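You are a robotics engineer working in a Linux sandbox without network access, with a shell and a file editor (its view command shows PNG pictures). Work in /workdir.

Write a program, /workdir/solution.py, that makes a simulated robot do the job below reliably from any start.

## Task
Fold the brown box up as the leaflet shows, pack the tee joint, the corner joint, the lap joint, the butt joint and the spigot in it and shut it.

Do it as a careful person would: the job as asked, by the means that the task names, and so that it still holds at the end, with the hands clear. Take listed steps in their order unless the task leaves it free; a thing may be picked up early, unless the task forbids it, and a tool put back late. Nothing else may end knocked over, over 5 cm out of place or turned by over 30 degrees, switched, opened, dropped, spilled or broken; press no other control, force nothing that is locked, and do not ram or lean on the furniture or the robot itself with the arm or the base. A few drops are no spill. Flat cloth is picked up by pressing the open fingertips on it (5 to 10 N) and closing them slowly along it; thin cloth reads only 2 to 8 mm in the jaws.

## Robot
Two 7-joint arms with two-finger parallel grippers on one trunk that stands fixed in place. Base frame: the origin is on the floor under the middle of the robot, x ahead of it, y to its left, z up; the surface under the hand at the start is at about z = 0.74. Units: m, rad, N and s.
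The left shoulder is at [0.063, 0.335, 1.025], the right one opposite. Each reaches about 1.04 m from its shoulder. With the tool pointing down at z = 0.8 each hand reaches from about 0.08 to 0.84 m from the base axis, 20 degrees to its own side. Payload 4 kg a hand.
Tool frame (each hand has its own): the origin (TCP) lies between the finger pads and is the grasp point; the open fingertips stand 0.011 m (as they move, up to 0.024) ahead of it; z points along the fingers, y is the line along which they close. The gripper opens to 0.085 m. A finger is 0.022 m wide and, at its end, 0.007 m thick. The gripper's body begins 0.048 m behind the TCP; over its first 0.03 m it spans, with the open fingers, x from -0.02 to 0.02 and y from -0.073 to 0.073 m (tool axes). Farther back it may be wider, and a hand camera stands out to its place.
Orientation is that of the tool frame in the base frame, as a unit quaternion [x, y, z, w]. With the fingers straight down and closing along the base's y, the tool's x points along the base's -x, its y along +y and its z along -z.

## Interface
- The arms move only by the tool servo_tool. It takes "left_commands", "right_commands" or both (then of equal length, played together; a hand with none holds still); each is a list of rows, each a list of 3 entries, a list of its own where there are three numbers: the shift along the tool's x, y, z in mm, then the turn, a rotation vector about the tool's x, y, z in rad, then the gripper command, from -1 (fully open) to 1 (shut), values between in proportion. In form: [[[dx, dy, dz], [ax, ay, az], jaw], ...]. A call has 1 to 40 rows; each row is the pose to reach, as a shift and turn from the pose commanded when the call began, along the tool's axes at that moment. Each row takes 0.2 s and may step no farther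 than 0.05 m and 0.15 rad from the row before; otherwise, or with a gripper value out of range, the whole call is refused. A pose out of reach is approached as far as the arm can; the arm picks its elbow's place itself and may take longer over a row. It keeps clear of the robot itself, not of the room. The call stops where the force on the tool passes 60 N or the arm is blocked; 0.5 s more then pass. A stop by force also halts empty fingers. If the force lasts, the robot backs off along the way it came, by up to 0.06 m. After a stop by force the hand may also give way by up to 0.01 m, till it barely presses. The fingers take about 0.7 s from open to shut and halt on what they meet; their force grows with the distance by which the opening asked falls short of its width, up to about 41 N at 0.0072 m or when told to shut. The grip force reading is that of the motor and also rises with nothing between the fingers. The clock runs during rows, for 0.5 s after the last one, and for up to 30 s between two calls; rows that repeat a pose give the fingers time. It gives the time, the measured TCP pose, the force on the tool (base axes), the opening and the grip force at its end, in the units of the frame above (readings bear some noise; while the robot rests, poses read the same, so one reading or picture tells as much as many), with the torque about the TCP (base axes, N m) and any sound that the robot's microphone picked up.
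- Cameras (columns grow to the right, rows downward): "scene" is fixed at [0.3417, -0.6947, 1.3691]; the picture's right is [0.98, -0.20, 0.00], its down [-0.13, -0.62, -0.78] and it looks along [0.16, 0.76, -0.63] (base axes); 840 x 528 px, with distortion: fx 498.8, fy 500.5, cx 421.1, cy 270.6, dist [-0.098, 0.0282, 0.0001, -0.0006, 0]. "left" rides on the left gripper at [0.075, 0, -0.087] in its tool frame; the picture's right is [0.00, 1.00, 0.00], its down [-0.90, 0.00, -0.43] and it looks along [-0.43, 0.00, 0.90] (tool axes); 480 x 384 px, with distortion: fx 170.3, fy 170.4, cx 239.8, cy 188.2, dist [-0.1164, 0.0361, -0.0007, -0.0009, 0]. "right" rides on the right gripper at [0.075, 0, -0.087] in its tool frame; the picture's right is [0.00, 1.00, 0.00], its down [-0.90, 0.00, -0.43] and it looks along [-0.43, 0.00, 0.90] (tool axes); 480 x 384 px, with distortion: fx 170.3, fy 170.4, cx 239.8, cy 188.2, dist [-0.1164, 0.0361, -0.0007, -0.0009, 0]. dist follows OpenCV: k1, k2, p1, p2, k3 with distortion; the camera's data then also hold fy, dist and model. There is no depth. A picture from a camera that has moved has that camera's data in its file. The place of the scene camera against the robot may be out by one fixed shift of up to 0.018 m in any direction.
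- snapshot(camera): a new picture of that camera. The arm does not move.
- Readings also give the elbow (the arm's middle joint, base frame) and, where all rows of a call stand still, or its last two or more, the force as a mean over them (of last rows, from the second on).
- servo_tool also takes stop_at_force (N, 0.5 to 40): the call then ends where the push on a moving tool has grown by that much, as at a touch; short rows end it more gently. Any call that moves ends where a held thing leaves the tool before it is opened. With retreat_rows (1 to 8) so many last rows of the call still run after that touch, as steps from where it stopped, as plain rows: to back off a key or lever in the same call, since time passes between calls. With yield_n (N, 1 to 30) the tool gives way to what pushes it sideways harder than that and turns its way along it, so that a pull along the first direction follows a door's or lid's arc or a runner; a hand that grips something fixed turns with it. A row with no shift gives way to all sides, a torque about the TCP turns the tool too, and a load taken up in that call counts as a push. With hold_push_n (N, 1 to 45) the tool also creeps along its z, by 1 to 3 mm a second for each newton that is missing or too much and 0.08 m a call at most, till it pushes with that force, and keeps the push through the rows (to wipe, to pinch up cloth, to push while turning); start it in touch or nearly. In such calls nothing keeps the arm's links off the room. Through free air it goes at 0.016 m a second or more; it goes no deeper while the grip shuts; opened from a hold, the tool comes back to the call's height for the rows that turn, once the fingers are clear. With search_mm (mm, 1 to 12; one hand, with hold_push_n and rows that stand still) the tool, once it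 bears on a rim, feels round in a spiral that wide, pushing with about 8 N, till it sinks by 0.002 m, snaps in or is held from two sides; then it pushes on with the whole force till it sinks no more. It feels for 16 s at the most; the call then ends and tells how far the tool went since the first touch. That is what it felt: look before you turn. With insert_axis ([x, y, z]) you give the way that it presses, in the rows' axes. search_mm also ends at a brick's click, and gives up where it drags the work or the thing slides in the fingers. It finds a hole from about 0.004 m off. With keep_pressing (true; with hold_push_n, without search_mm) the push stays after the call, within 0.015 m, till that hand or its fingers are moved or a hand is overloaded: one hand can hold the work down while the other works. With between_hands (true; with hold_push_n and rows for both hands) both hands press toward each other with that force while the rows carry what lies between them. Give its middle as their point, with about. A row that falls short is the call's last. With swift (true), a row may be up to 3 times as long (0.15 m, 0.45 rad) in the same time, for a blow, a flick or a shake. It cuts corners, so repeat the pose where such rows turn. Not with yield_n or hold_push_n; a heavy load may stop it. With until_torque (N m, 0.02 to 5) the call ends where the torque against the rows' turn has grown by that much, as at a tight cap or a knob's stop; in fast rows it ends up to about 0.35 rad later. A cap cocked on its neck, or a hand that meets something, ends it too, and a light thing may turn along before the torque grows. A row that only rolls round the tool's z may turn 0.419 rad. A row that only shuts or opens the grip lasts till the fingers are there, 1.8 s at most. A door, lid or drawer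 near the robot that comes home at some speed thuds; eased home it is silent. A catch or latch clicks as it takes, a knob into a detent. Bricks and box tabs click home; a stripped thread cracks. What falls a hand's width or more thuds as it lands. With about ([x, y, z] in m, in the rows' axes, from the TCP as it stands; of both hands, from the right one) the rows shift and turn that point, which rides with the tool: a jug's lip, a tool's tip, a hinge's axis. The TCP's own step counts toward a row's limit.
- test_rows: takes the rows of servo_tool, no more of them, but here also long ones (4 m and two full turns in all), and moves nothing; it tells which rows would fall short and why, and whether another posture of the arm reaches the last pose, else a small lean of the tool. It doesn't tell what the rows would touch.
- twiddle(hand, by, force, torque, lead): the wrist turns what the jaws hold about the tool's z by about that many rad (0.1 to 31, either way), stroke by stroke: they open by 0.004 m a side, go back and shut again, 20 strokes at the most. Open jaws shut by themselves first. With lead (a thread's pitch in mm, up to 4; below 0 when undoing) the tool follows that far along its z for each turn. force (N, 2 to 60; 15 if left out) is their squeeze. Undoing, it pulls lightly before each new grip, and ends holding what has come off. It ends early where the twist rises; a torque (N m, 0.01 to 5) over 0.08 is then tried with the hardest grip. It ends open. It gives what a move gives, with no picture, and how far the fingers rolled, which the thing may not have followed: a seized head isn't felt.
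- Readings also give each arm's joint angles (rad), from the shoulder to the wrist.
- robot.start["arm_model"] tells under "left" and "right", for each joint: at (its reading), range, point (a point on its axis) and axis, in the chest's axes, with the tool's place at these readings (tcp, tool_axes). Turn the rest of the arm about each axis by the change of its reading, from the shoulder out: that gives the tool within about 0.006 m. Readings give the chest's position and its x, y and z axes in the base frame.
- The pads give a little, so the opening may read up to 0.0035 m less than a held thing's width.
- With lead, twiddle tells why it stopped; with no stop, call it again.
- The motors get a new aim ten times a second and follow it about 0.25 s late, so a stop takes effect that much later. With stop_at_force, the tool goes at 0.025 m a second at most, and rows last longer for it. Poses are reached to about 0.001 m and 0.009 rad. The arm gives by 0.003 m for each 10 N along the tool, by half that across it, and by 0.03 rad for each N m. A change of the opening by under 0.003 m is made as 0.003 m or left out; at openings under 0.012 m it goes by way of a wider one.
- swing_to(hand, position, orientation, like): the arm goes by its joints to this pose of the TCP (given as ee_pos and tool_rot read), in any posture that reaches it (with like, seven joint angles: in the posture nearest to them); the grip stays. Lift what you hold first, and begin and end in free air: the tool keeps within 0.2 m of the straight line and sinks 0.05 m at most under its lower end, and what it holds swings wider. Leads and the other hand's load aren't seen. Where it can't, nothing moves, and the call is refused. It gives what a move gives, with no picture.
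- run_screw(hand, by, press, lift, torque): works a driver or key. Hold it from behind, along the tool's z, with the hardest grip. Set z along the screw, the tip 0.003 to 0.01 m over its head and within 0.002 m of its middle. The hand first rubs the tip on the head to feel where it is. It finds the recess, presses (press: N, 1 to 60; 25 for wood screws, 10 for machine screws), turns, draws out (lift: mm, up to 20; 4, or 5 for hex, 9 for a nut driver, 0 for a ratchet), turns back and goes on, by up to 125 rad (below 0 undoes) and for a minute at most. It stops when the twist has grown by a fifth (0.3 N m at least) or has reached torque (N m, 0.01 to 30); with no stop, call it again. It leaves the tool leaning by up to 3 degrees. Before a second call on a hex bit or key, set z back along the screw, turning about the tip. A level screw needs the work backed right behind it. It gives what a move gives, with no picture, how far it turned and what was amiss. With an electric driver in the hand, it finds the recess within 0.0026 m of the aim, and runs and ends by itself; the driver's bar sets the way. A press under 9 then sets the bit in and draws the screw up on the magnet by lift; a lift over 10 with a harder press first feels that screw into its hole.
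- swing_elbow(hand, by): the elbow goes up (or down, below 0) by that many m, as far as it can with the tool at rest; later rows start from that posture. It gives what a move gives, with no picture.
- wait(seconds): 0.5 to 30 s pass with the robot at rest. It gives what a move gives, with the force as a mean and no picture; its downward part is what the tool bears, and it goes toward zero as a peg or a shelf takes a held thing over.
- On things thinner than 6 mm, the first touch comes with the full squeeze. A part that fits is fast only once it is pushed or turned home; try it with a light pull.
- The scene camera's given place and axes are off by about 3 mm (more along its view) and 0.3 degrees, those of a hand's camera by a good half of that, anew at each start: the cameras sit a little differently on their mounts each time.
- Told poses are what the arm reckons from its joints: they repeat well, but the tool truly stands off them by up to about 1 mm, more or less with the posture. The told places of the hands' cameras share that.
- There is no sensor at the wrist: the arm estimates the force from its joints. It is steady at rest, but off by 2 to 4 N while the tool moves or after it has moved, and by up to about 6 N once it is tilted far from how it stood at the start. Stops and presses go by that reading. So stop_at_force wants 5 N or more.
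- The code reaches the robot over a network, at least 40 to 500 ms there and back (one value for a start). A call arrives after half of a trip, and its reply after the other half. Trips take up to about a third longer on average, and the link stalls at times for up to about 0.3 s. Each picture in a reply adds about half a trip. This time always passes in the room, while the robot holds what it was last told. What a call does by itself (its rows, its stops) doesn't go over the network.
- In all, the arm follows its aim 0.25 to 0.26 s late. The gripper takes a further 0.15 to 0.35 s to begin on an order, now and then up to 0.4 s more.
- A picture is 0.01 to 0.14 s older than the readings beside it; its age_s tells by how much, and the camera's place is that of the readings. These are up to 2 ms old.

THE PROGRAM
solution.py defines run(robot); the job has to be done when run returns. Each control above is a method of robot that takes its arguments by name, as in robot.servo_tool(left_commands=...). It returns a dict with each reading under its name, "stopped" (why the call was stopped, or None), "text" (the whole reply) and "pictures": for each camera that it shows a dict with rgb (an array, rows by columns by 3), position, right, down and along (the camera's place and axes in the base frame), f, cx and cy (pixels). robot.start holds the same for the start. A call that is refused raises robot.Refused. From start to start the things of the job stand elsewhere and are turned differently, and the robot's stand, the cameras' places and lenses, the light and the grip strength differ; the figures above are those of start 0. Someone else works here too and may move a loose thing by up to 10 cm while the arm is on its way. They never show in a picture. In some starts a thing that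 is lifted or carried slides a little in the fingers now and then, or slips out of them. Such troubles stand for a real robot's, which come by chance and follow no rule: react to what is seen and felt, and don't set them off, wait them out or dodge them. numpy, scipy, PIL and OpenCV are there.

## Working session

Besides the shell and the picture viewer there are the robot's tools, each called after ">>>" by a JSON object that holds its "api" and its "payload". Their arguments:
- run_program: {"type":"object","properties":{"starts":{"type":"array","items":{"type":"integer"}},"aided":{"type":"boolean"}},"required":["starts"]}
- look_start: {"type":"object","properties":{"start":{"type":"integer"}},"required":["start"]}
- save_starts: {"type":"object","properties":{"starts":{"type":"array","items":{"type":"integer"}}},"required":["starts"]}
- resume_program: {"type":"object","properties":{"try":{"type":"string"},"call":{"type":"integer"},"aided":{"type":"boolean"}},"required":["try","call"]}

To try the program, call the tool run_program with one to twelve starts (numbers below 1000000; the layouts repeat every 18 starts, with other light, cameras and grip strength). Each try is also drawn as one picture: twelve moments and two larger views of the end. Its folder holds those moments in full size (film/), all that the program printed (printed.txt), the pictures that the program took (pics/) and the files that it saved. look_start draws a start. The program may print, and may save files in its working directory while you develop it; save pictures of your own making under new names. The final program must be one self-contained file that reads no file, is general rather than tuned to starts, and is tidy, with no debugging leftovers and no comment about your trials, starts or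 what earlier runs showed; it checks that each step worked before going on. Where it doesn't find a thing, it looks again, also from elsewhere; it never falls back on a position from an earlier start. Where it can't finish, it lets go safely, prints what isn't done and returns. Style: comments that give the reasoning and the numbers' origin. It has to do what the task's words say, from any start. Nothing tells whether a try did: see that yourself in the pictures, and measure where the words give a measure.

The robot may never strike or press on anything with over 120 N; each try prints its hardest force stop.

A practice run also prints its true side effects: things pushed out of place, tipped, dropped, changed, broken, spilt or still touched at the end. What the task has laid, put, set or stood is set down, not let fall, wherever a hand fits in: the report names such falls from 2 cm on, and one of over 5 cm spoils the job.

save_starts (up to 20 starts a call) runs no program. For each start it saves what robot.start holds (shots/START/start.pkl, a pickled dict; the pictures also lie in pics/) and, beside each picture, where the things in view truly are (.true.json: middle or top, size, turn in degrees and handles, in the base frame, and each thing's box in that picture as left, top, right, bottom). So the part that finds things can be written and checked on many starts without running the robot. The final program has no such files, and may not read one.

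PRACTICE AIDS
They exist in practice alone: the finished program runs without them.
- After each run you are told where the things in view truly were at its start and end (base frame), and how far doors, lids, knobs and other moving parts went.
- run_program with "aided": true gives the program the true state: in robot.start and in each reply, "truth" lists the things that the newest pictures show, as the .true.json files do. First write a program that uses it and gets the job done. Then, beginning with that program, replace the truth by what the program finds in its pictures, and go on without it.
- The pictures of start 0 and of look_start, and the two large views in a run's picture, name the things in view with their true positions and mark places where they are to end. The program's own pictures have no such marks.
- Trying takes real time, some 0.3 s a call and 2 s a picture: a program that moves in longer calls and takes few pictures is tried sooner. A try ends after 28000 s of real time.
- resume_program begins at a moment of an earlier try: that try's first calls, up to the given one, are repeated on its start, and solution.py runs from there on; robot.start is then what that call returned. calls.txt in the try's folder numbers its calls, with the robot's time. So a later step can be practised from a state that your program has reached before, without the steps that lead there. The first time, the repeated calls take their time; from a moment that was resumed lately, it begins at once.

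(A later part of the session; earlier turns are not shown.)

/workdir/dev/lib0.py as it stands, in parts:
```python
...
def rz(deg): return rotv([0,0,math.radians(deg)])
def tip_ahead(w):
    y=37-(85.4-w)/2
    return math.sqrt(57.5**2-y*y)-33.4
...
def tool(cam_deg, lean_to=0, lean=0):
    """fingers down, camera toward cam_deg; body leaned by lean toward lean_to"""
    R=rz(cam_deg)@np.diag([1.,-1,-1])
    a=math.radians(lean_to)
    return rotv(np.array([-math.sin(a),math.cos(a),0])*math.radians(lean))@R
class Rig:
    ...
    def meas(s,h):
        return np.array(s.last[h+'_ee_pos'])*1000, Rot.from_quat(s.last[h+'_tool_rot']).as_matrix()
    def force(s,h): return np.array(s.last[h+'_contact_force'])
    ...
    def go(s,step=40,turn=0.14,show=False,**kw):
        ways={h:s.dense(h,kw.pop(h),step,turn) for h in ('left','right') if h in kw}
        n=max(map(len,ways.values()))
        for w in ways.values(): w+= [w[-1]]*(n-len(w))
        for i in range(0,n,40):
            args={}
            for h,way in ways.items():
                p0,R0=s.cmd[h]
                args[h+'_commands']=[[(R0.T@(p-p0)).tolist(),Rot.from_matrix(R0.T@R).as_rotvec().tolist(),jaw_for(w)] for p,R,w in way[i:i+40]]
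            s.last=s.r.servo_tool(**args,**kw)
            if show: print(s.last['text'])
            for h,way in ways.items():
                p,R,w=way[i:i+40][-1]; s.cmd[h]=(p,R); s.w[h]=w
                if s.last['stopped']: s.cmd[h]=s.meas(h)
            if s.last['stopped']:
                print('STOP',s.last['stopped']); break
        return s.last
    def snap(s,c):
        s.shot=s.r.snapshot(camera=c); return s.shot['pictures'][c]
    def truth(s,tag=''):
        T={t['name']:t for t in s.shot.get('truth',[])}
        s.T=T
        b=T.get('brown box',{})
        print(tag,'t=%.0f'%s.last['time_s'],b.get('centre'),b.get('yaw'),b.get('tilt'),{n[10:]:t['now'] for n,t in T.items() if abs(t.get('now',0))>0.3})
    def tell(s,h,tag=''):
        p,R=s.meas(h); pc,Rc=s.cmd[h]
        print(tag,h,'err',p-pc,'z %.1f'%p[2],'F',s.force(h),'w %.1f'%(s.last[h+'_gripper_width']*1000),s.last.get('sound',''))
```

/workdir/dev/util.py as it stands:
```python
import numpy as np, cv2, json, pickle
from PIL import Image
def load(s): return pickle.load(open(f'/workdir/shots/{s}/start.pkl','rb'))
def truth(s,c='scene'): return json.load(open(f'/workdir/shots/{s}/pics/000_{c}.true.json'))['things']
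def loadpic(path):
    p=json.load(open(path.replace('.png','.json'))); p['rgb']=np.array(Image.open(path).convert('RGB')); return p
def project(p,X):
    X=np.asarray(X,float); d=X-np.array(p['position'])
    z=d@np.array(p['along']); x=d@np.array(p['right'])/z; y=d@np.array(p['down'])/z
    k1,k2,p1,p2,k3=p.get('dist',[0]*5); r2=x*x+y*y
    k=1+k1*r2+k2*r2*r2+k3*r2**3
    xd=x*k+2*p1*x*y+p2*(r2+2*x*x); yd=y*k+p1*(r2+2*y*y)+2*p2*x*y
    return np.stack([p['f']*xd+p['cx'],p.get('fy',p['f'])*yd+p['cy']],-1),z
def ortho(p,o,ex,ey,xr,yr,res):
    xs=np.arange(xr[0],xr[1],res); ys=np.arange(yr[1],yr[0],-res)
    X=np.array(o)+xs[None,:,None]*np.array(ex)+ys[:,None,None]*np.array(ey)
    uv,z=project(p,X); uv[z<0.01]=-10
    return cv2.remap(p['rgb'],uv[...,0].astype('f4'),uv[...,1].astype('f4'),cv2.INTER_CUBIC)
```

```bash
cd /workdir/dev; cat > e1.py <<'EOF'
def run(robot):
    t0=time.time()
    g=Rig(robot)
    o=np.array([494.,-84,740]); yaw=-95.4; B=rz(yaw)
    def P(x,y,z,R,w=0,off=(0,0)): return (o+B@np.array([x,y,z])-R@np.array([off[0],off[1],tip_ahead(w)]),R,w)
    RL=tool(140,90,25)
    g.go(left=[P(-40,0,100,RL)],right=[P(175,0,100,tool(180+yaw+90),85)])
    g.go(left=[P(-40,0,10,RL)])
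    g.go(left=[P(-40,0,-3,RL)],step=3)
    def trial(name,cam,lean,w,off,push,dz,z0=-1):
        RR=tool(cam,yaw,lean)
        def A(r,a,d=0):
            a=math.radians(a); return P(101.6+r*math.cos(a)+d*math.sin(a),0,1.5+r*math.sin(a)-d*math.cos(a),RR,w,off)
        g.go(right=[P(160,0,30,RR,w,off)]*4+[P(156,0,6,RR,w,off)])
        g.go(right=[P(154,0,z0,RR,w,off),P(149.6-push,0,z0,RR,w,off)],step=3); g.tell('right',name)
        g.go(right=[A(48-push,a,1.5) for a in np.linspace(0,14,1+round(11/dz))]); g.tell('right','   up')
        g.go(right=[P(160,0,12,RR,w,off)])
    c=180+yaw+90
    trial('pad 3 slow',c,3,85,(0,-42.5),5,1)
    trial('pad 3 fast',c,3,85,(0,-42.5),5,3)
    trial('pad 8 slow',c,8,50,(0,-25),5,1)
    trial('pad 8 fast',c,8,50,(0,-25),5,3)
    g.go(right=[P(175,0,60,tool(c),0)])
    g.go(left=[P(-80,0,-3,RL)],step=5) if 0 else None
    g.go(right=[P(220,0,60,tool(c-90,yaw,30),0)])
    for lean in (0,5):
        for dz in (1,3):
            pass
    # tip shape: support function
    for nm,cam in (('y',c),('x',c-90)):
      for lean in ((0,5,15,30,45,60) if nm=='y' else (0,5,15,30,45)):
        R=tool(cam,yaw,lean) if nm=='y' else tool(c,c,-lean)
        g.go(right=[P(215,40,20,R)])
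        g.go(right=[P(215,40,-6,R)],stop_at_force=5)
        p,Rm=g.meas('right'); print(nm,lean,'tip z',(p+Rm[:,2]*23.7)[2]-740,g.force('right'))
        g.go(right=[P(215,40,20,R)])
    print(time.time()-t0)
EOF
sed -i "s/print('STOP',s.last\['stopped'\]); break/print('STOP',s.last['stopped'][:90]); break/" lib0.py
cat lib0.py e1.py > ../solution.py
```

```text
(no output)
```

>>> {"api": "run_program", "payload": {"starts": [5], "aided": true}}

```text
start 5: the program ran to its end; ended at 85 s after 54 calls; force stops 0; side effects: sample box is still touched; picture: runs/006_start5/film.png
truly, at the start (base frame, m): brown box middle [0.494, -0.084, 0.741], turned -95.0 degrees; tee joint middle [0.483, 0.125, 0.75], turned -62.0 degrees; brown box inside top [0.496, -0.084, 0.743], turned -95.0 degrees; corner joint middle [0.379, 0.106, 0.75], turned -17.0 degrees; lap joint middle [0.58, 0.348, 0.748], turned 3.0 degrees; butt joint middle [0.395, -0.307, 0.747], turned -33.0 degrees; spigot middle [0.644, -0.4, 0.75], turned -117.0 degrees; brown box right back ear middle [0.578, -0.218, 0.741], turned to 0.0 degrees (shut 90.0, open 0.0); brown box right side middle [0.483, -0.209, 0.741], turned to 0.0 degrees (shut 90.0, open 0.0); brown box left side middle [0.506, 0.041, 0.741], turned to 0.0 degrees (shut 90.0, open 0.0); brown box left back ear middle [0.6, 0.032, 0.741], turned to 0.0 degrees (shut 90.0, open 0.0); brown box right lid wing middle [0.672, -0.216, 0.741], turned to 0.0 degrees (shut 90.0, open 0.0); brown box left front ear middle [0.409, 0.05, 0.741], turned to -0.0 degrees (shut 90.0, open 0.0); brown box right front ear middle [0.386, -0.2, 0.741], turned to -0.0 degrees (shut 90.0, open 0.0); brown box left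 lid wing middle [0.693, 0.013, 0.741], turned to 0.0 degrees (shut 90.0, open 0.0); brown box back wall middle [0.59, -0.093, 0.741], turned to -0.0 degrees (shut 90.0, open 0.0)
truly, at the end (base frame, m): brown box middle [0.494, -0.084, 0.741], turned -95.0 degrees; tee joint middle [0.483, 0.125, 0.75], turned -62.0 degrees; brown box inside top [0.496, -0.084, 0.743], turned -95.0 degrees; corner joint middle [0.379, 0.106, 0.75], turned -17.0 degrees; lap joint middle [0.58, 0.348, 0.748], turned 3.0 degrees; butt joint middle [0.395, -0.307, 0.747], turned -33.0 degrees; spigot middle [0.644, -0.4, 0.75], turned -117.0 degrees; brown box left side middle [0.506, 0.041, 0.742], turned to 0.0 degrees (shut 90.0, open 0.0); brown box right back ear middle [0.578, -0.218, 0.742], turned to 0.0 degrees (shut 90.0, open 0.0); brown box front wall middle [0.399, -0.075, 0.742], turned to 0.0 degrees (shut 90.0, open 0.0); brown box right side middle [0.483, -0.209, 0.742], turned to 0.0 degrees (shut 90.0, open 0.0); brown box back wall middle [0.59, -0.093, 0.742], turned to 0.0 degrees (shut 90.0, open 0.0); brown box left back ear middle [0.601, 0.032, 0.742], turned to 0.0 degrees (shut 90.0, open 0.0); brown box left front ear middle [0.409, 0.05, 0.742], turned to 0.0 degrees (shut 90.0, open 0.0); brown box wall top middle [0.372, -0.073, 0.742], turned to -0.0 degrees (shut 90.0, open 0.0); brown box inner wall middle [0.345, -0.07, 0.742], turned to -0.0 degrees (shut 90.0, open 0.0)
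truly, parts that move: brown box right back ear turns from 90 (shut) to 0 (open) degrees: 0 at the start, 0 to 0 on the way, 0 at the end; brown box right side turns from 90 (shut) to 0 (open) degrees: 0 at the start, 0 to 11.1 on the way, 0 at the end; brown box left side turns from 90 (shut) to 0 (open) degrees: 0 at the start, 0 to 0 on the way, 0 at the end; brown box left back ear turns from 90 (shut) to 0 (open) degrees: 0 at the start, 0 to 0 on the way, 0 at the end; brown box right lid wing turns from 90 (shut) to 0 (open) degrees: 0 at the start, 0 to 0 on the way, 0 at the end; brown box left front ear turns from 90 (shut) to 0 (open) degrees: -0 at the start, -0 to -0 on the way, 0 at the end; brown box right front ear turns from 90 (shut) to 0 (open) degrees: -0 at the start, -0 to -0 on the way, -0 at the end; brown box left lid wing turns from 90 (shut) to 0 (open) degrees: 0 at the start, 0 to 0 on the way, 0 at the end
pad 3 slow right err [-0.  -4.5  0.3] z 752.3 F [ 0.6 -9.4  2.5] w 85.6 
   up right err [-0.2 -4.6 -1.2] z 762.2 F [ 1.2 -6.9 -2. ] w 85.1 
pad 3 fast right err [-0.  -4.5  0.6] z 752.6 F [-0.9 -8.2  1.4] w 85.6 
   up right err [-0.2 -4.6 -1.3] z 762.1 F [-1.  -6.1 -2.4] w 85.1 
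pad 8 slow right err [-0.4 -3.9  1.3] z 764.3 F [-0.9 -5.2  3.6] w 51.5 
   up right err [-0.6 -3.6 -1.4] z 773.1 F [ 0.7 -5.3 -1.7] w 51.5 
pad 8 fast right err [-0.2 -3.5  1.6] z 764.6 F [ 0.8 -6.1  2.9] w 51.5 
   up right err [-0.4 -3.5 -1. ] z 773.5 F [ 0.3 -5.3 -1.9] w 51.2 
STOP stopped in row 1 (right hand): the force on the tool changed by as much as was asked; the 
y 0 tip z -0.09981047694645895 [0.6 0.1 1.3]
STOP stopped in row 1 (right hand): the force on the tool changed by as much as was asked; the 
y 5 tip z 0.3925265580046471 [-0.3  0.   1.6]
STOP stopped in row 1 (right hand): the force on the tool changed by as much as was asked; the 
y 15 tip z 1.2027836678411177 [ 0.4 -0.1  1.4]
STOP stopped in row 1 (right hand): the force on the tool changed by as much as was asked; the 
y 30 tip z 2.16319797436563 [0.1 0.3 1.7]
STOP stopped in row 1 (right hand): the force on the tool changed by as much as was asked; the 
y 45 tip z 3.2634999690218365 [1.4 0.1 1.9]
STOP stopped in row 1 (right hand): the force on the tool changed by as much as was asked; the 
y 60 tip z 9.970595513534931 [1.1 0.2 2.1]
STOP stopped in row 1 (right hand): the force on the tool changed by as much as was asked; the 
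x 0 tip z 0.10000000000002274 [-0.7  0.5  0.6]
STOP stopped in row 1 (right hand): the force on the tool changed by as much as was asked; the 
x 5 tip z 0.9836548931926927 [-0.1 -0.8  1. ]
STOP stopped in row 1 (right hand): the force on the tool changed by as much as was asked; the 
x 15 tip z 2.929252120570709 [0.5 0.5 0.4]
STOP stopped in row 1 (right hand): the force on the tool changed by as much as was asked; the 
x 30 tip z 5.383646080178437 [1.3 0.1 1.3]
STOP stopped in row 1 (right hand): the force on the tool changed by as much as was asked; the 
x 45 tip z 7.973123661903401 [1.7 0.5 1.2]
195.07034707069397
```

```bash
cd /workdir/dev; cat > e1.py <<'EOF'
def run(robot):
    t0=time.time()
    g=Rig(robot)
    o=np.array([494.,-84,740]); yaw=-95.4; B=rz(yaw)
    def P(x,y,z,R,w=0,off=(0,0)): return (o+B@np.array([x,y,z])-R@np.array([off[0],off[1],tip_ahead(w)]),R,w)
    RL=tool(140,90,25)
    g.go(left=[P(-40,0,100,RL)],right=[P(175,0,100,tool(180+yaw+90),85)])
    g.go(left=[P(-40,0,10,RL)])
    g.go(left=[P(-40,0,-3,RL)],step=3)
    lean,w=4,60
    RR=tool(180+yaw+90,yaw,lean); off=(0,-w/2)
    def A(r,a,d=0):
        a=math.radians(a); return P(101.6+r*math.cos(a)+d*math.sin(a),0,1.5+r*math.sin(a)-d*math.cos(a),RR,w,off)
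    g.go(right=[P(160,0,20,RR,w,off),P(156,0,6,RR,w,off)])
    g.go(right=[P(154,0,-1,RR,w,off),P(144.6,0,-1,RR,w,off)],step=3); g.tell('right')
    for a0,a1 in ((0,15),(15,30),(30,45),(45,60)):
        g.go(right=[A(43,a,1.5) for a in np.linspace(a0,a1,5)]); g.tell('right',a1)
    g.snap('right'); g.truth(a1)
    g.go(right=[A(55,60),A(60,10)])
    g.snap('right'); g.truth('rel')
    if g.T['brown box right side']['now']<10: return
    for a1 in (90,110,130,150):
        g.go(right=[A(55,15),A(42,20,1.5)]+[A(42,a,1.5) for a in range(30,a1+1,10)],step=10); g.tell('right',a1)
        g.snap('right'); g.truth(a1)
        g.go(right=[A(42,a,1.5) for a in range(a1,19,-10)])
        g.snap('right'); g.truth('rel')
    g.last=robot.wait(seconds=5)
    g.snap('right'); g.truth('rel')
    print(time.time()-t0)
EOF
cat lib0.py e1.py > ../solution.py
```

```text
(no output)
```

>>> {"api": "run_program", "payload": {"starts": [5], "aided": true}}

```text
start 5: the program ran to its end; ended at 18 s after 12 calls; force stops 0; side effects: sample box is still touched; picture: runs/007_start5/film.png
truly, at the start (base frame, m): brown box middle [0.494, -0.084, 0.741], turned -95.0 degrees; tee joint middle [0.483, 0.125, 0.75], turned -62.0 degrees; brown box inside top [0.496, -0.084, 0.743], turned -95.0 degrees; corner joint middle [0.379, 0.106, 0.75], turned -17.0 degrees; lap joint middle [0.58, 0.348, 0.748], turned 3.0 degrees; butt joint middle [0.395, -0.307, 0.747], turned -33.0 degrees; spigot middle [0.644, -0.4, 0.75], turned -117.0 degrees; brown box right back ear middle [0.578, -0.218, 0.741], turned to 0.0 degrees (shut 90.0, open 0.0); brown box right side middle [0.483, -0.209, 0.741], turned to 0.0 degrees (shut 90.0, open 0.0); brown box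 left side middle [0.506, 0.041, 0.741], turned to 0.0 degrees (shut 90.0, open 0.0); brown box left back ear middle [0.6, 0.032, 0.741], turned to 0.0 degrees (shut 90.0, open 0.0); brown box right lid wing middle [0.672, -0.216, 0.741], turned to 0.0 degrees (shut 90.0, open 0.0); brown box left front ear middle [0.409, 0.05, 0.741], turned to -0.0 degrees (shut 90.0, open 0.0); brown box right front ear middle [0.386, -0.2, 0.741], turned to -0.0 degrees (shut 90.0, open 0.0); brown box left lid wing middle [0.693, 0.013, 0.741], turned to 0.0 degrees (shut 90.0, open 0.0); brown box back wall middle [0.59, -0.093, 0.741], turned to -0.0 degrees (shut 90.0, open 0.0)
truly, at the end (base frame, m): brown box middle [0.494, -0.084, 0.741], turned -95.0 degrees; tee joint middle [0.483, 0.125, 0.75], turned -62.0 degrees; brown box inside top [0.496, -0.084, 0.743], turned -95.0 degrees; corner joint middle [0.379, 0.106, 0.75], turned -17.0 degrees; lap joint middle [0.58, 0.348, 0.748], turned 3.0 degrees; butt joint middle [0.395, -0.307, 0.747], turned -33.0 degrees; spigot middle [0.644, -0.4, 0.75], turned -117.0 degrees; brown box right side middle [0.483, -0.209, 0.741], turned to 0.0 degrees (shut 90.0, open 0.0); brown box left side middle [0.506, 0.041, 0.741], turned to 0.0 degrees (shut 90.0, open 0.0); brown box right front ear middle [0.386, -0.2, 0.742], turned to -0.0 degrees (shut 90.0, open 0.0); brown box right back ear middle [0.578, -0.218, 0.741], turned to 0.0 degrees (shut 90.0, open 0.0); brown box front wall middle [0.399, -0.075, 0.741], turned to 0.0 degrees (shut 90.0, open 0.0); brown box back wall middle [0.59, -0.093, 0.741], turned to 0.0 degrees (shut 90.0, open 0.0); brown box left back ear middle [0.601, 0.032, 0.741], turned to 0.0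 degrees (shut 90.0, open 0.0); brown box left front ear middle [0.409, 0.05, 0.742], turned to 0.0 degrees (shut 90.0, open 0.0); brown box wall top middle [0.372, -0.073, 0.742], turned to -0.0 degrees (shut 90.0, open 0.0)
truly, parts that move: brown box right back ear turns from 90 (shut) to 0 (open) degrees: 0 at the start, 0 to 0 on the way, 0 at the end; brown box right side turns from 90 (shut) to 0 (open) degrees: 0 at the start, 0 to 11 on the way, 0 at the end; brown box left side turns from 90 (shut) to 0 (open) degrees: 0 at the start, 0 to 0 on the way, 0 at the end; brown box left back ear turns from 90 (shut) to 0 (open) degrees: 0 at the start, 0 to 0 on the way, 0 at the end; brown box right lid wing turns from 90 (shut) to 0 (open) degrees: 0 at the start, 0 to 0 on the way, 0 at the end; brown box left front ear turns from 90 (shut) to 0 (open) degrees: -0 at the start, -0 to -0 on the way, 0 at the end; brown box right front ear turns from 90 (shut) to 0 (open) degrees: -0 at the start, -0 to -0 on the way, -0 at the end; brown box left lid wing turns from 90 (shut) to 0 (open) degrees: 0 at the start, 0 to 0 on the way, 0 at the end
 right err [-0.4 -3.7  0.3] z 760.1 F [-1.1 -5.8  3.1] w 62.1 
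15 right err [-0.5 -4.1 -1.4] z 770.5 F [ 0.7 -5.5 -1.4] w 61.1 
30 right err [-0.2  0.6  0.4] z 782.9 F [-0.7 -0.1  0.1] w 60.5 
45 right err [-0.2  0.6  1. ] z 792.6 F [-1.  -0.4  0.6] w 60.5 
60 right err [0.4 0.1 0.3] z 799.0 F [-0.2  0.  -0.5] w 60.5 
60 t=16 [0.494, -0.084, 0.741] -95.0 0 {}
rel t=17 [0.494, -0.084, 0.741] -95.0 0 {}
```

```bash
cd /workdir/dev; python3 - <<'EOF'
s=open('e1.py').read()
s=s.replace("P(144.6,0,-1,RR,w,off)","P(140.6,0,-1,RR,w,off)")
s=s.replace("""    for a0,a1 in ((0,15),(15,30),(30,45),(45,60)):
        g.go(right=[A(43,a,1.5) for a in np.linspace(a0,a1,5)]); g.tell('right',a1)""","""    for a0,a1 in ((0,10),(10,20),(20,30),(30,40),(40,50),(50,65)):
        g.go(right=[A(39,a,1.5) for a in np.linspace(a0,a1,3)]); g.tell('right',a1)""")
s=s.replace("P(-40,0,-3,RL)","P(-40,0,-6,RL)")
open('e1.py','w').write(s)
EOF
cat lib0.py e1.py > ../solution.py
```

```text
(no output)
```

>>> {"api": "run_program", "payload": {"starts": [5], "aided": true}}

```text
start 5: the program ran to its end; ended at 53 s after 32 calls; force stops 0; side effects: sample box is still touched; picture: runs/008_start5/film.png
truly, at the start (base frame, m): brown box middle [0.494, -0.084, 0.741], turned -95.0 degrees; tee joint middle [0.483, 0.125, 0.75], turned -62.0 degrees; brown box inside top [0.496, -0.084, 0.743], turned -95.0 degrees; corner joint middle [0.379, 0.106, 0.75], turned -17.0 degrees; lap joint middle [0.58, 0.348, 0.748], turned 3.0 degrees; butt joint middle [0.395, -0.307, 0.747], turned -33.0 degrees; spigot middle [0.644, -0.4, 0.75], turned -117.0 degrees; brown box right back ear middle [0.578, -0.218, 0.741], turned to 0.0 degrees (shut 90.0, open 0.0); brown box right side middle [0.483, -0.209, 0.741], turned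 to 0.0 degrees (shut 90.0, open 0.0); brown box left side middle [0.506, 0.041, 0.741], turned to 0.0 degrees (shut 90.0, open 0.0); brown box left back ear middle [0.6, 0.032, 0.741], turned to 0.0 degrees (shut 90.0, open 0.0); brown box right lid wing middle [0.672, -0.216, 0.741], turned to 0.0 degrees (shut 90.0, open 0.0); brown box left front ear middle [0.409, 0.05, 0.741], turned to -0.0 degrees (shut 90.0, open 0.0); brown box right front ear middle [0.386, -0.2, 0.741], turned to -0.0 degrees (shut 90.0, open 0.0); brown box left lid wing middle [0.693, 0.013, 0.741], turned to 0.0 degrees (shut 90.0, open 0.0); brown box back wall middle [0.59, -0.093, 0.741], turned to -0.0 degrees (shut 90.0, open 0.0)
truly, at the end (base frame, m): brown box middle [0.495, -0.084, 0.741], turned -95.0 degrees; tee joint middle [0.483, 0.125, 0.75], turned -62.0 degrees; brown box inside top [0.496, -0.085, 0.743], turned -95.0 degrees; corner joint middle [0.379, 0.106, 0.75], turned -17.0 degrees; lap joint middle [0.58, 0.348, 0.748], turned 3.0 degrees; butt joint middle [0.395, -0.307, 0.747], turned -33.0 degrees; spigot middle [0.644, -0.4, 0.75], turned -117.0 degrees; brown box right side middle [0.485, -0.192, 0.765], turned to 74.8 degrees (shut 90.0, open 0.0); brown box left side middle [0.506, 0.041, 0.742], turned to 0.1 degrees (shut 90.0, open 0.0); brown box right front ear middle [0.388, -0.184, 0.764], turned to -2.9 degrees (shut 90.0, open 0.0); brown box right back ear middle [0.58, -0.202, 0.764], turned to -2.9 degrees (shut 90.0, open 0.0); brown box front wall middle [0.399, -0.076, 0.741], turned to 0.0 degrees (shut 90.0, open 0.0); brown box back wall middle [0.59, -0.093, 0.741], turned to 0.1 degrees (shut 90.0, open 0.0); brown box left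 back ear middle [0.601, 0.032, 0.742], turned to 0.1 degrees (shut 90.0, open 0.0); brown box left front ear middle [0.409, 0.049, 0.742], turned to 0.0 degrees (shut 90.0, open 0.0); brown box wall top middle [0.372, -0.073, 0.742], turned to -0.0 degrees (shut 90.0, open 0.0)
truly, parts that move: brown box right back ear turns from 90 (shut) to 0 (open) degrees: 0 at the start, -12.4 to 0 on the way, -2.9 at the end; brown box right side turns from 90 (shut) to 0 (open) degrees: 0 at the start, 0 to 141.2 on the way, 74.8 at the end; brown box left side turns from 90 (shut) to 0 (open) degrees: 0 at the start, 0 to 0.1 on the way, 0.1 at the end; brown box left back ear turns from 90 (shut) to 0 (open) degrees: 0 at the start, 0 to 0.1 on the way, 0.1 at the end; brown box right lid wing turns from 90 (shut) to 0 (open) degrees: 0 at the start, 0 to 0 on the way, 0 at the end; brown box left front ear turns from 90 (shut) to 0 (open) degrees: -0 at the start, -0 to -0 on the way, 0 at the end; brown box right front ear turns from 90 (shut) to 0 (open) degrees: -0 at the start, -12.4 to -0 on the way, -2.9 at the end; brown box left lid wing turns from 90 (shut) to 0 (open) degrees: 0 at the start, 0 to 0 on the way, 0 at the end
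 right err [-0.5 -7.   0. ] z 759.8 F [ -0.6 -11.7   2.9] w 62.7 
10 right err [-0.5 -7.2 -1.3] z 766.3 F [  0.1 -10.3  -1.2] w 62.4 
20 right err [-0.7 -6.9 -1.5] z 772.7 F [  0.2 -10.7  -2.2] w 62.4 
30 right err [-0.6 -6.7 -0.3] z 780.2 F [ -0.1 -10.6   0.9] w 62.7 
40 right err [-0.4 -6.8  0.1] z 786.3 F [ -1.3 -10.8   2.1] w 62.7 
50 right err [-0.5 -6.8  0.6] z 791.8 F [-0.4 -9.6  4.4] w 62.7 
65 right err [-0.2 -5.4  3. ] z 800.0 F [-2.7 -9.   8.7] w 63.2 
65 t=17 [0.494, -0.084, 0.741] -95.0 0 {'right side': 57.6}
rel t=19 [0.494, -0.084, 0.741] -95.0 0 {'right side': 26.0}
90 right err [-0.1 -1.6 -0.1] z 804.2 F [ 0.1 -3.9 -0.4] w 60.8 
90 t=22 [0.494, -0.084, 0.741] -95.0 0 {'right side': 87.6}
rel t=25 [0.494, -0.084, 0.741] -95.0 0 {'right side': 43.8}
110 right err [-0.5 -0.5  0.9] z 803.1 F [ 0.3 -2.   1.8] w 60.8 
110 t=28 [0.494, -0.084, 0.741] -95.0 0 {'right side': 107.5}
rel t=31 [0.494, -0.084, 0.741] -95.0 0 {'right side': 54.7}
130 right err [-0.3  0.1  1.2] z 796.6 F [-0.3 -2.3  3.1] w 60.8 
130 t=35 [0.495, -0.084, 0.741] -95.0 0 {'right side': 127.2}
rel t=39 [0.495, -0.084, 0.741] -95.0 0 {'right side': 65.8}
150 right err [-0.4 -1.3  4.6] z 789.2 F [-2.1 -5.5 10. ] w 62.4 
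150 t=43 [0.495, -0.084, 0.741] -95.0 0 {'right side': 141.2, 'right front ear': -12.4, 'right back ear': -12.4}
rel t=47 [0.495, -0.084, 0.741] -95.0 0 {'right side': 74.8, 'right front ear': -2.9, 'right back ear': -2.9}
rel t=53 [0.495, -0.084, 0.741] -95.0 0 {'right side': 74.8, 'right front ear': -2.9, 'right back ear': -2.9}
137.42393565177917
```

```bash
cd /workdir/dev; cat > handview.py <<'EOF'
from util import *
from scipy.spatial.transform import Rotation as Rot
ims=[]
for s,h in [(6,'right'),(9,'right'),(14,'right'),(15,'left'),(5,'left'),(4,'left')]:
    st=load(s); p=st['pictures']['scene']
    o=np.array(st[h+'_ee_pos']); R=Rot.from_quat(st[h+'_tool_rot']).as_matrix()
    if s==15: im=ortho(p,o,R[:,1],-R[:,2],(-.13,.13),(-.04,.26),0.0005)
    elif s==5: im=ortho(p,o-R[:,2]*0.11,R[:,0],R[:,1],(-.13,.13),(-.15,.15),0.0005)
    else: im=ortho(p,o,R[:,0],-R[:,2],(-.13,.13),(-.04,.26),0.0005)
    im=np.clip(255*(im/255.)**0.6,0,255).astype('u1')
    for k in range(0,520,40): im[:,k+20]=im[:,k+20]//2+np.array([0,100,0],'u1')
    for k in range(0,600,40): im[k]=im[k]//2+np.array([0,100,0],'u1')
    im[:,260]=[255,0,0]; im[520]=[255,0,0]
    ims.append(im[:600,:520])
Image.fromarray(np.vstack([np.hstack(ims[:3]),np.hstack(ims[3:])])).save('/tmp/a.png')
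for s in range(18):
    st=load(s); print(s,st['left_joint angles'],st['right_joint angles'])
EOF
python3 handview.py
```

```text
0 [0.494, 0.555, 0.949, 1.393, -0.449, 1.419, -2.691] [0.045, 0.602, -0.613, 1.365, 0.346, 1.283, 2.466]
1 [-0.206, 0.394, -0.56, 1.6, 0.22, 1.21, 2.744] [0.22, 0.646, -0.483, 1.246, 0.293, 1.318, 2.45]
2 [-0.539, 0.398, -1.005, 1.447, 0.337, 1.478, 2.679] [-0.028, 0.339, -0.691, 1.452, 0.216, 1.426, 2.477]
3 [-0.283, 0.529, -0.89, 1.463, 0.415, 1.347, 2.51] [-0.239, 0.555, -0.86, 1.477, 0.428, 1.306, 2.482]
4 [-0.136, 0.414, -0.592, 1.403, 0.23, 1.395, 2.684] [-0.237, 0.508, -0.855, 1.379, 0.38, 1.424, 2.532]
5 [0.01, 0.588, -0.649, 1.363, 0.354, 1.309, 2.471] [-0.567, 0.689, -1.047, 1.471, 0.602, 1.328, 2.616]
6 [0.049, 0.499, -0.478, 1.386, 0.232, 1.311, 2.604] [-0.534, 0.538, -1.232, 1.388, 0.504, 1.56, 2.491]
7 [-0.271, 0.581, -0.784, 1.438, 0.414, 1.29, 2.597] [-0.408, 0.579, -1.028, 1.573, 0.511, 1.279, 2.447]
8 [-0.578, 0.853, -1.339, 1.405, 0.826, 1.506, 2.426] [-0.375, 0.627, -0.939, 1.473, 0.511, 1.302, 2.531]
9 [0.595, 0.463, 1.119, 1.482, -0.415, 1.456, -2.611] [0.183, 0.569, -0.461, 1.204, 0.244, 1.421, 2.527]
10 [0.246, 0.361, -0.408, 1.386, 0.143, 1.422, 2.491] [0.497, 0.405, 0.937, 1.52, -0.33, 1.381, -2.679]
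11 [0.054, 0.515, -0.524, 1.314, 0.253, 1.379, 2.573] [-0.653, 0.59, -1.37, 1.482, 0.576, 1.531, 2.438]
12 [0.237, 0.635, -0.536, 1.044, 0.307, 1.536, 2.443] [0.679, 0.609, 1.346, 1.58, -0.606, 1.436, -2.435]
13 [0.449, 0.504, 1.035, 1.424, -0.431, 1.454, -2.562] [0.604, 0.283, -0.154, 1.573, 0.044, 1.29, 2.379]
14 [-0.391, 0.639, -0.826, 1.401, 0.471, 1.304, 2.683] [0.052, 0.578, -0.646, 1.241, 0.339, 1.428, 2.477]
15 [-0.391, 0.705, -1.216, 1.491, 0.663, 1.405, 2.285] [-0.295, 0.557, -0.972, 1.41, 0.457, 1.41, 2.464]
16 [-0.164, 0.461, -0.7, 1.382, 0.295, 1.403, 2.608] [-0.475, 0.754, -1.091, 1.386, 0.667, 1.395, 2.529]
17 [-0.473, 0.525, -1.019, 1.597, 0.463, 1.281, 2.52] [-0.124, 0.534, -0.784, 1.316, 0.37, 1.435, 2.501]
```

View /tmp/a.png

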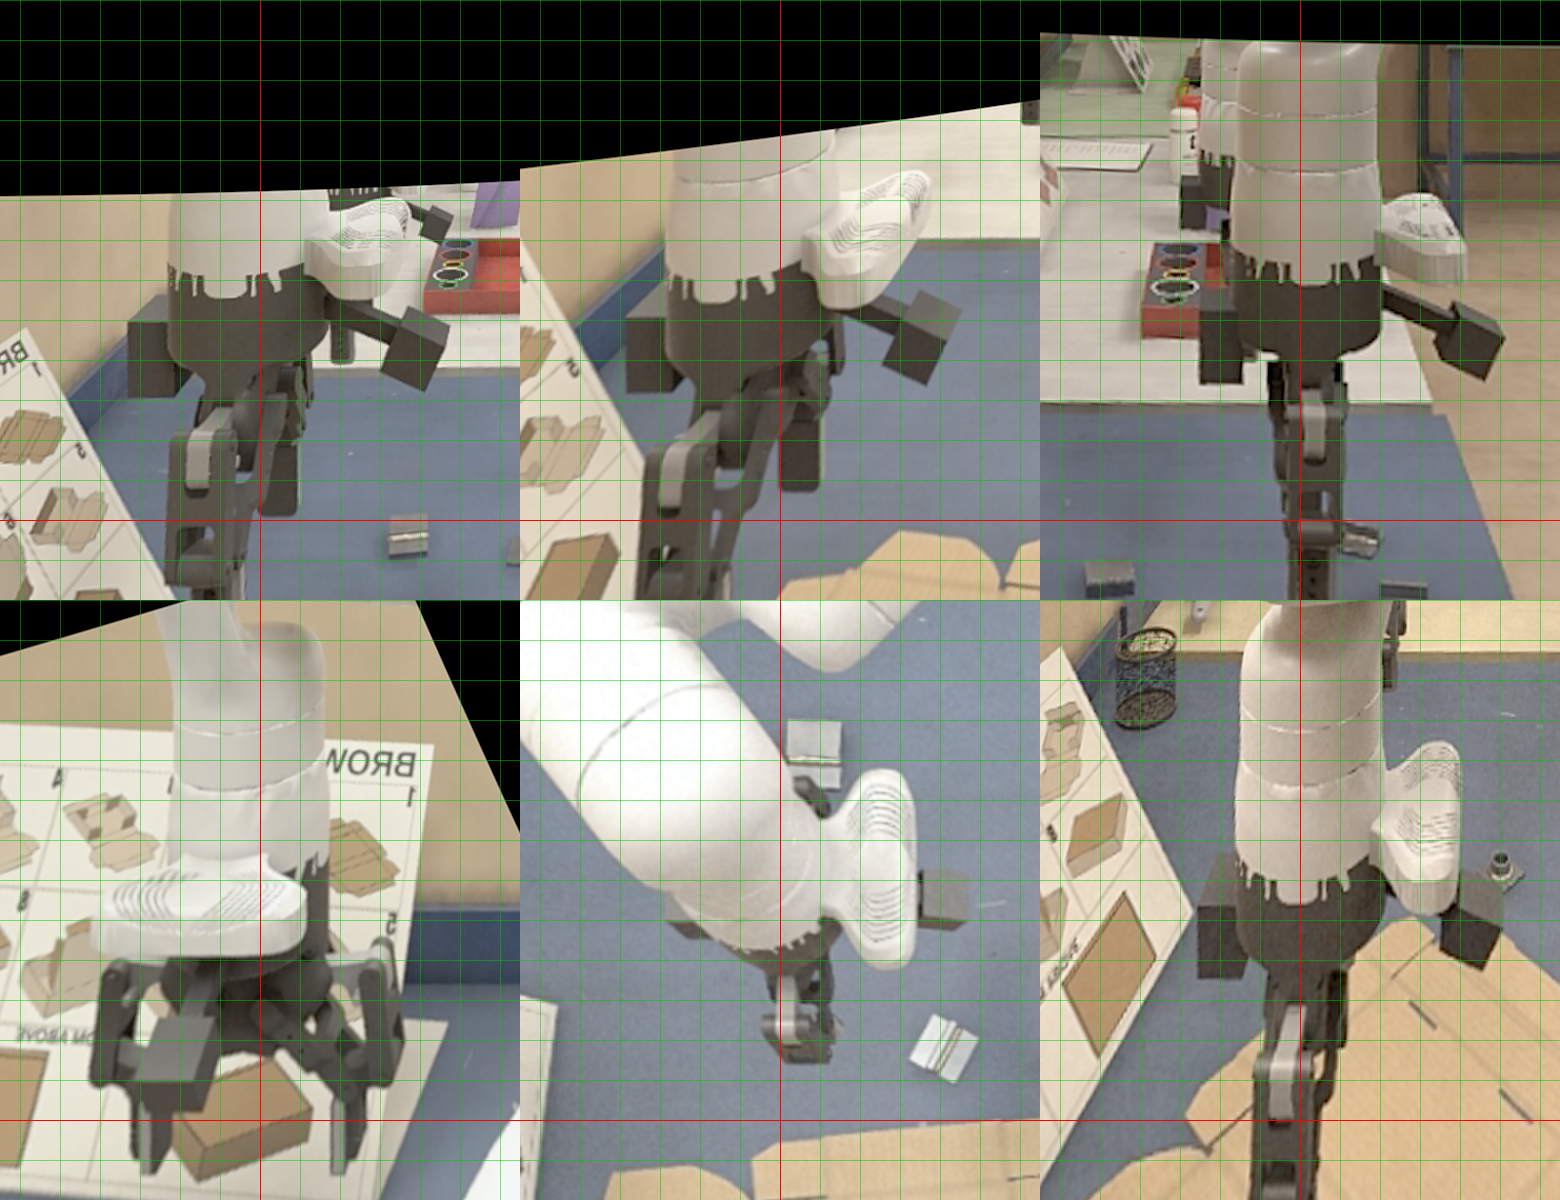

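```bash
cd /workdir/dev; cat > lib1.py <<'EOF'
import math, time
import numpy as np, cv2
from scipy.spatial.transform import Rotation as Rot
np.set_printoptions(suppress=True, precision=1, linewidth=200)
SIDE={'right':1,'left':-1}; OTHER={'right':'left','left':'right'}
def sind(a): return math.sin(math.radians(a))
def cosd(a): return math.cos(math.radians(a))
def rotv(v): return Rot.from_rotvec(v).as_matrix()
def rz(deg): return rotv([0,0,math.radians(deg)])
def tip_ahead(w):
    y=37-(85.4-w)/2
    return math.sqrt(57.5**2-y*y)-33.4
def jaw_for(w): return float(np.clip(1-2*w/85,-1,1))
def axes(q): return rotv(np.radians([-q[5],q[4],0]))@rz(q[3])@np.diag([1.,-1,-1])
class Frame:
    def __init__(s,x,y,heading,z=740.):
        s.o=np.array([x,y,z],float); s.heading=heading; s.R=rz(heading-90)
    def world(s,p): return s.o+np.asarray(p,float)@s.R.T
    def local(s,p): return (np.asarray(p,float)-s.o)@s.R
    def pose(s,hand,at,cam=90,lean=(0,0),w=0,touch=(0,0)):
        q=np.array([0,0,0,s.heading-SIDE[hand]*cam,*(s.R[:2,:2]@lean),w],float)
        q[:3]=s.world(at)-axes(q)@[touch[0],touch[1],tip_ahead(w)]
        return q
class Rig:
    def __init__(s,robot):
        s.r=robot; s.last=robot.start; s.cmd={}; s.shot={}
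        for h in SIDE:
            s.cmd[h]=np.array([0,0,0,SIDE[h]*38,0,0,s.last[h+'_gripper_width']*1000])
            s.cmd[h]=s.meas(h)
            if s.cmd[h][6]<1: s.cmd[h][6]=0
    def meas(s,h):
        R=Rot.from_quat(s.last[h+'_tool_rot']).as_matrix()
        up=-R[:,2]; t=math.degrees(math.acos(min(1,up[2]))); lean=up[:2]*t/max(1e-9,math.hypot(*up[:2]))
        x=rotv(np.radians([-lean[1],lean[0],0])).T@R[:,0]
        yaw=math.degrees(math.atan2(x[1],x[0])); yaw+=360*round((s.cmd[h][3]-yaw)/360)
        return np.array([*(np.array(s.last[h+'_ee_pos'])*1000),yaw,*lean,s.cmd[h][6]])
    def force(s,h): return np.array(s.last[h+'_contact_force'])
    def dense(s,h,way,step):
        q0=s.cmd[h]; out=[]
        for q in way:
            d=q-q0
            n=max(1,math.ceil(np.linalg.norm(d[:3])/step-1e-6),math.ceil(np.linalg.norm(d[3:6])/8.0-1e-6))
            for k in range(1,n+1): out.append(np.r_[(q0+d*k/n)[:6],q[6]])
            q0=q
        return out
    def go(s,ways,step=45,show=False,**kw):
        ways={h:s.dense(h,w,step) for h,w in ways.items()}
        n=max(map(len,ways.values()))
        for w in ways.values(): w+= [w[-1]]*(n-len(w))
        for i in range(0,n,40):
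            args={}
            for h,way in ways.items():
                q0=s.cmd[h]; R0=axes(q0)
                args[h+'_commands']=[[(R0.T@(q-q0)[:3]).tolist(),Rot.from_matrix(R0.T@axes(q)).as_rotvec().tolist(),jaw_for(q[6])] for q in way[i:i+40]]
            s.last=s.r.servo_tool(**args,**kw)
            if show: print(s.last['text'])
            extra=set(s.last)-KNOWN
            if extra: print('EXTRA',{k:s.last[k] for k in extra})
            for h,way in ways.items():
                s.cmd[h]=way[i:i+40][-1]
                if s.last['stopped']: s.cmd[h]=s.meas(h)
            if s.last['stopped']:
                print('STOP',s.last['stopped'][:150]); break
        return s.last
    def swing(s,h,q,like):
        s.last=s.r.swing_to(hand=h,position=(q[:3]/1000).tolist(),orientation=Rot.from_matrix(axes(q)).as_quat().tolist(),like=like)
        s.cmd[h]=np.r_[q[:6],s.cmd[h][6]]
    def snap(s,c):
        s.shot=s.r.snapshot(camera=c); return s.shot['pictures'][c]
    def truth(s,tag='',*cams):
        s.T={}
        for c in cams or ('scene',):
            s.snap(c); s.T.update({t['name']:t for t in s.shot.get('truth',[])})
        T=s.T; b=T.get('brown box',{})
        print(tag,'t=%.0f'%s.last['time_s'],b.get('centre'),b.get('yaw'),b.get('tilt'),{n[10:]:t['now'] for n,t in T.items() if abs(t.get('now',0))>0.5})
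    def tell(s,h,tag='',B=None):
        d=s.meas(h)-s.cmd[h]; R=B.R if B else np.eye(3)
        print(tag,h,'err',d[:3]@R,d[3:6],'F',s.force(h)@R,'w %.1f'%(s.last[h+'_gripper_width']*1000),np.array(s.last[h+'_joint angles']))
KNOWN={'stopped','text','time_s','truth','pictures','chest position','chest axes'}|{h+k for h in SIDE for k in ('_ee_pos','_tool_rot','_contact_force','_ft_torque','_gripper_width','_grasp_force','_joint angles','_elbow'," joints allow a turn about the tool's z of")}
def up(q,z):
    q=q.copy(); q[2]=max(q[2],740+z); return q
def travel(g,goals,z=110):
    """lift, cross, come down"""
    g.go({h:[up(g.cmd[h],z),up(q,z),q] for h,q in goals.items()})
def arc(B,h,hinge,u,cam,r,a,d=1.5,lean=(0,0),z0=1.5):
    u=np.array(u,float); p=np.array(hinge)+u*(r*cosd(a)+d*sind(a))
    camdir=np.array([SIDE[h]*sind(cam),cosd(cam)])
    return B.pose(h,(*p,z0+r*sind(a)-d*cosd(a)),cam,lean,0,(-11*np.sign(camdir@u),0))
def holder(B,h,at,cam,lean=20,z=3):
    d=np.array([SIDE[h]*sind(cam),cosd(cam)])
    return B.pose(h,(*at,z),cam,d*lean,0,(11*np.sign(lean),0))
def down(q,d):
    q=q.copy(); q[2]-=d; return q
def home(g):
    for h in SIDE:
        s=SIDE[h]
        g.swing(h,np.array([450,-s*200,980,-s*90,0,0,0.]),[-0.2,0.55,-0.85,1.5,0.42,1.3,-2.2])
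EOF
cat > e2.py <<'EOF'
def side(g,B,h):
    s=SIDE[h]; o=OTHER[h]
    hold=holder(B,o,(-s*25,0),90)
    A=lambda r,a: arc(B,h,(s*101.6,0),(s,0),90,r,a)
    travel(g,{o:down(hold,-8),h:down(A(55,0),-6)})
    g.go({o:[down(hold,10)]*2,h:[down(A(53,0),2),down(A(39,0),2)]},step=5); g.tell(h,'push',B); g.tell(o,'hold',B)
    g.go({h:[A(39,a) for a in range(0,31,6)]}); g.tell(h,30,B)
    g.go({h:[A(40,a) for a in range(38,91,8)]}); g.tell(h,86,B)
    g.go({h:[A(41,a) for a in range(94,143,8)]}); g.tell(h,142,B)
    g.truth('bent')
    g.go({h:[A(r,a) for r,a in ((44,130),(48,110),(52,90),(58,75),(70,70))]})
    g.truth('rest')
def ear(g,B,h,e,top=165):
    s=SIDE[h]
    def E(a,r=40,d=14,z=22):
        x=s*(106+ (-r*sind(a)+d*cosd(a))); y=e*(68.2+r*cosd(a)+d*sind(a))
        return B.pose(h,(x,y,z),90)
    travel(g,{h:E(0,d=30)},z=90)
    g.go({h:[E(a) for a in range(0,top+1,15)]},step=20); g.tell(h,'ear',B)
    g.truth('bent',h)
    g.go({h:[E(top-15),E(top-30,z=40),E(top-45,z=70)]})
def run(robot):
    t0=time.time()
    g=Rig(robot); B=Frame(401,-42,14.1)
    home(g)
    for h in SIDE: g.tell(h,'home')
    for h in SIDE:
        side(g,B,h)
    for h in ('left','right'):
        if h=='right':
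            hold=holder(B,'left',(-25,0),90)
            travel(g,{'left':down(hold,-8),'right':B.pose('right',(150,-110,90))}); g.go({'left':[down(hold,7)]},step=5)
        for e in (-1,1): ear(g,B,h,e)
    g.go({h:[up(g.cmd[h],120),B.pose(h,(SIDE[h]*120,0,150))] for h in SIDE})
    g.truth('end','scene','left','right')
    print(time.time()-t0)
EOF
cat lib1.py e2.py > ../solution.py
```

```text
(no output)
```

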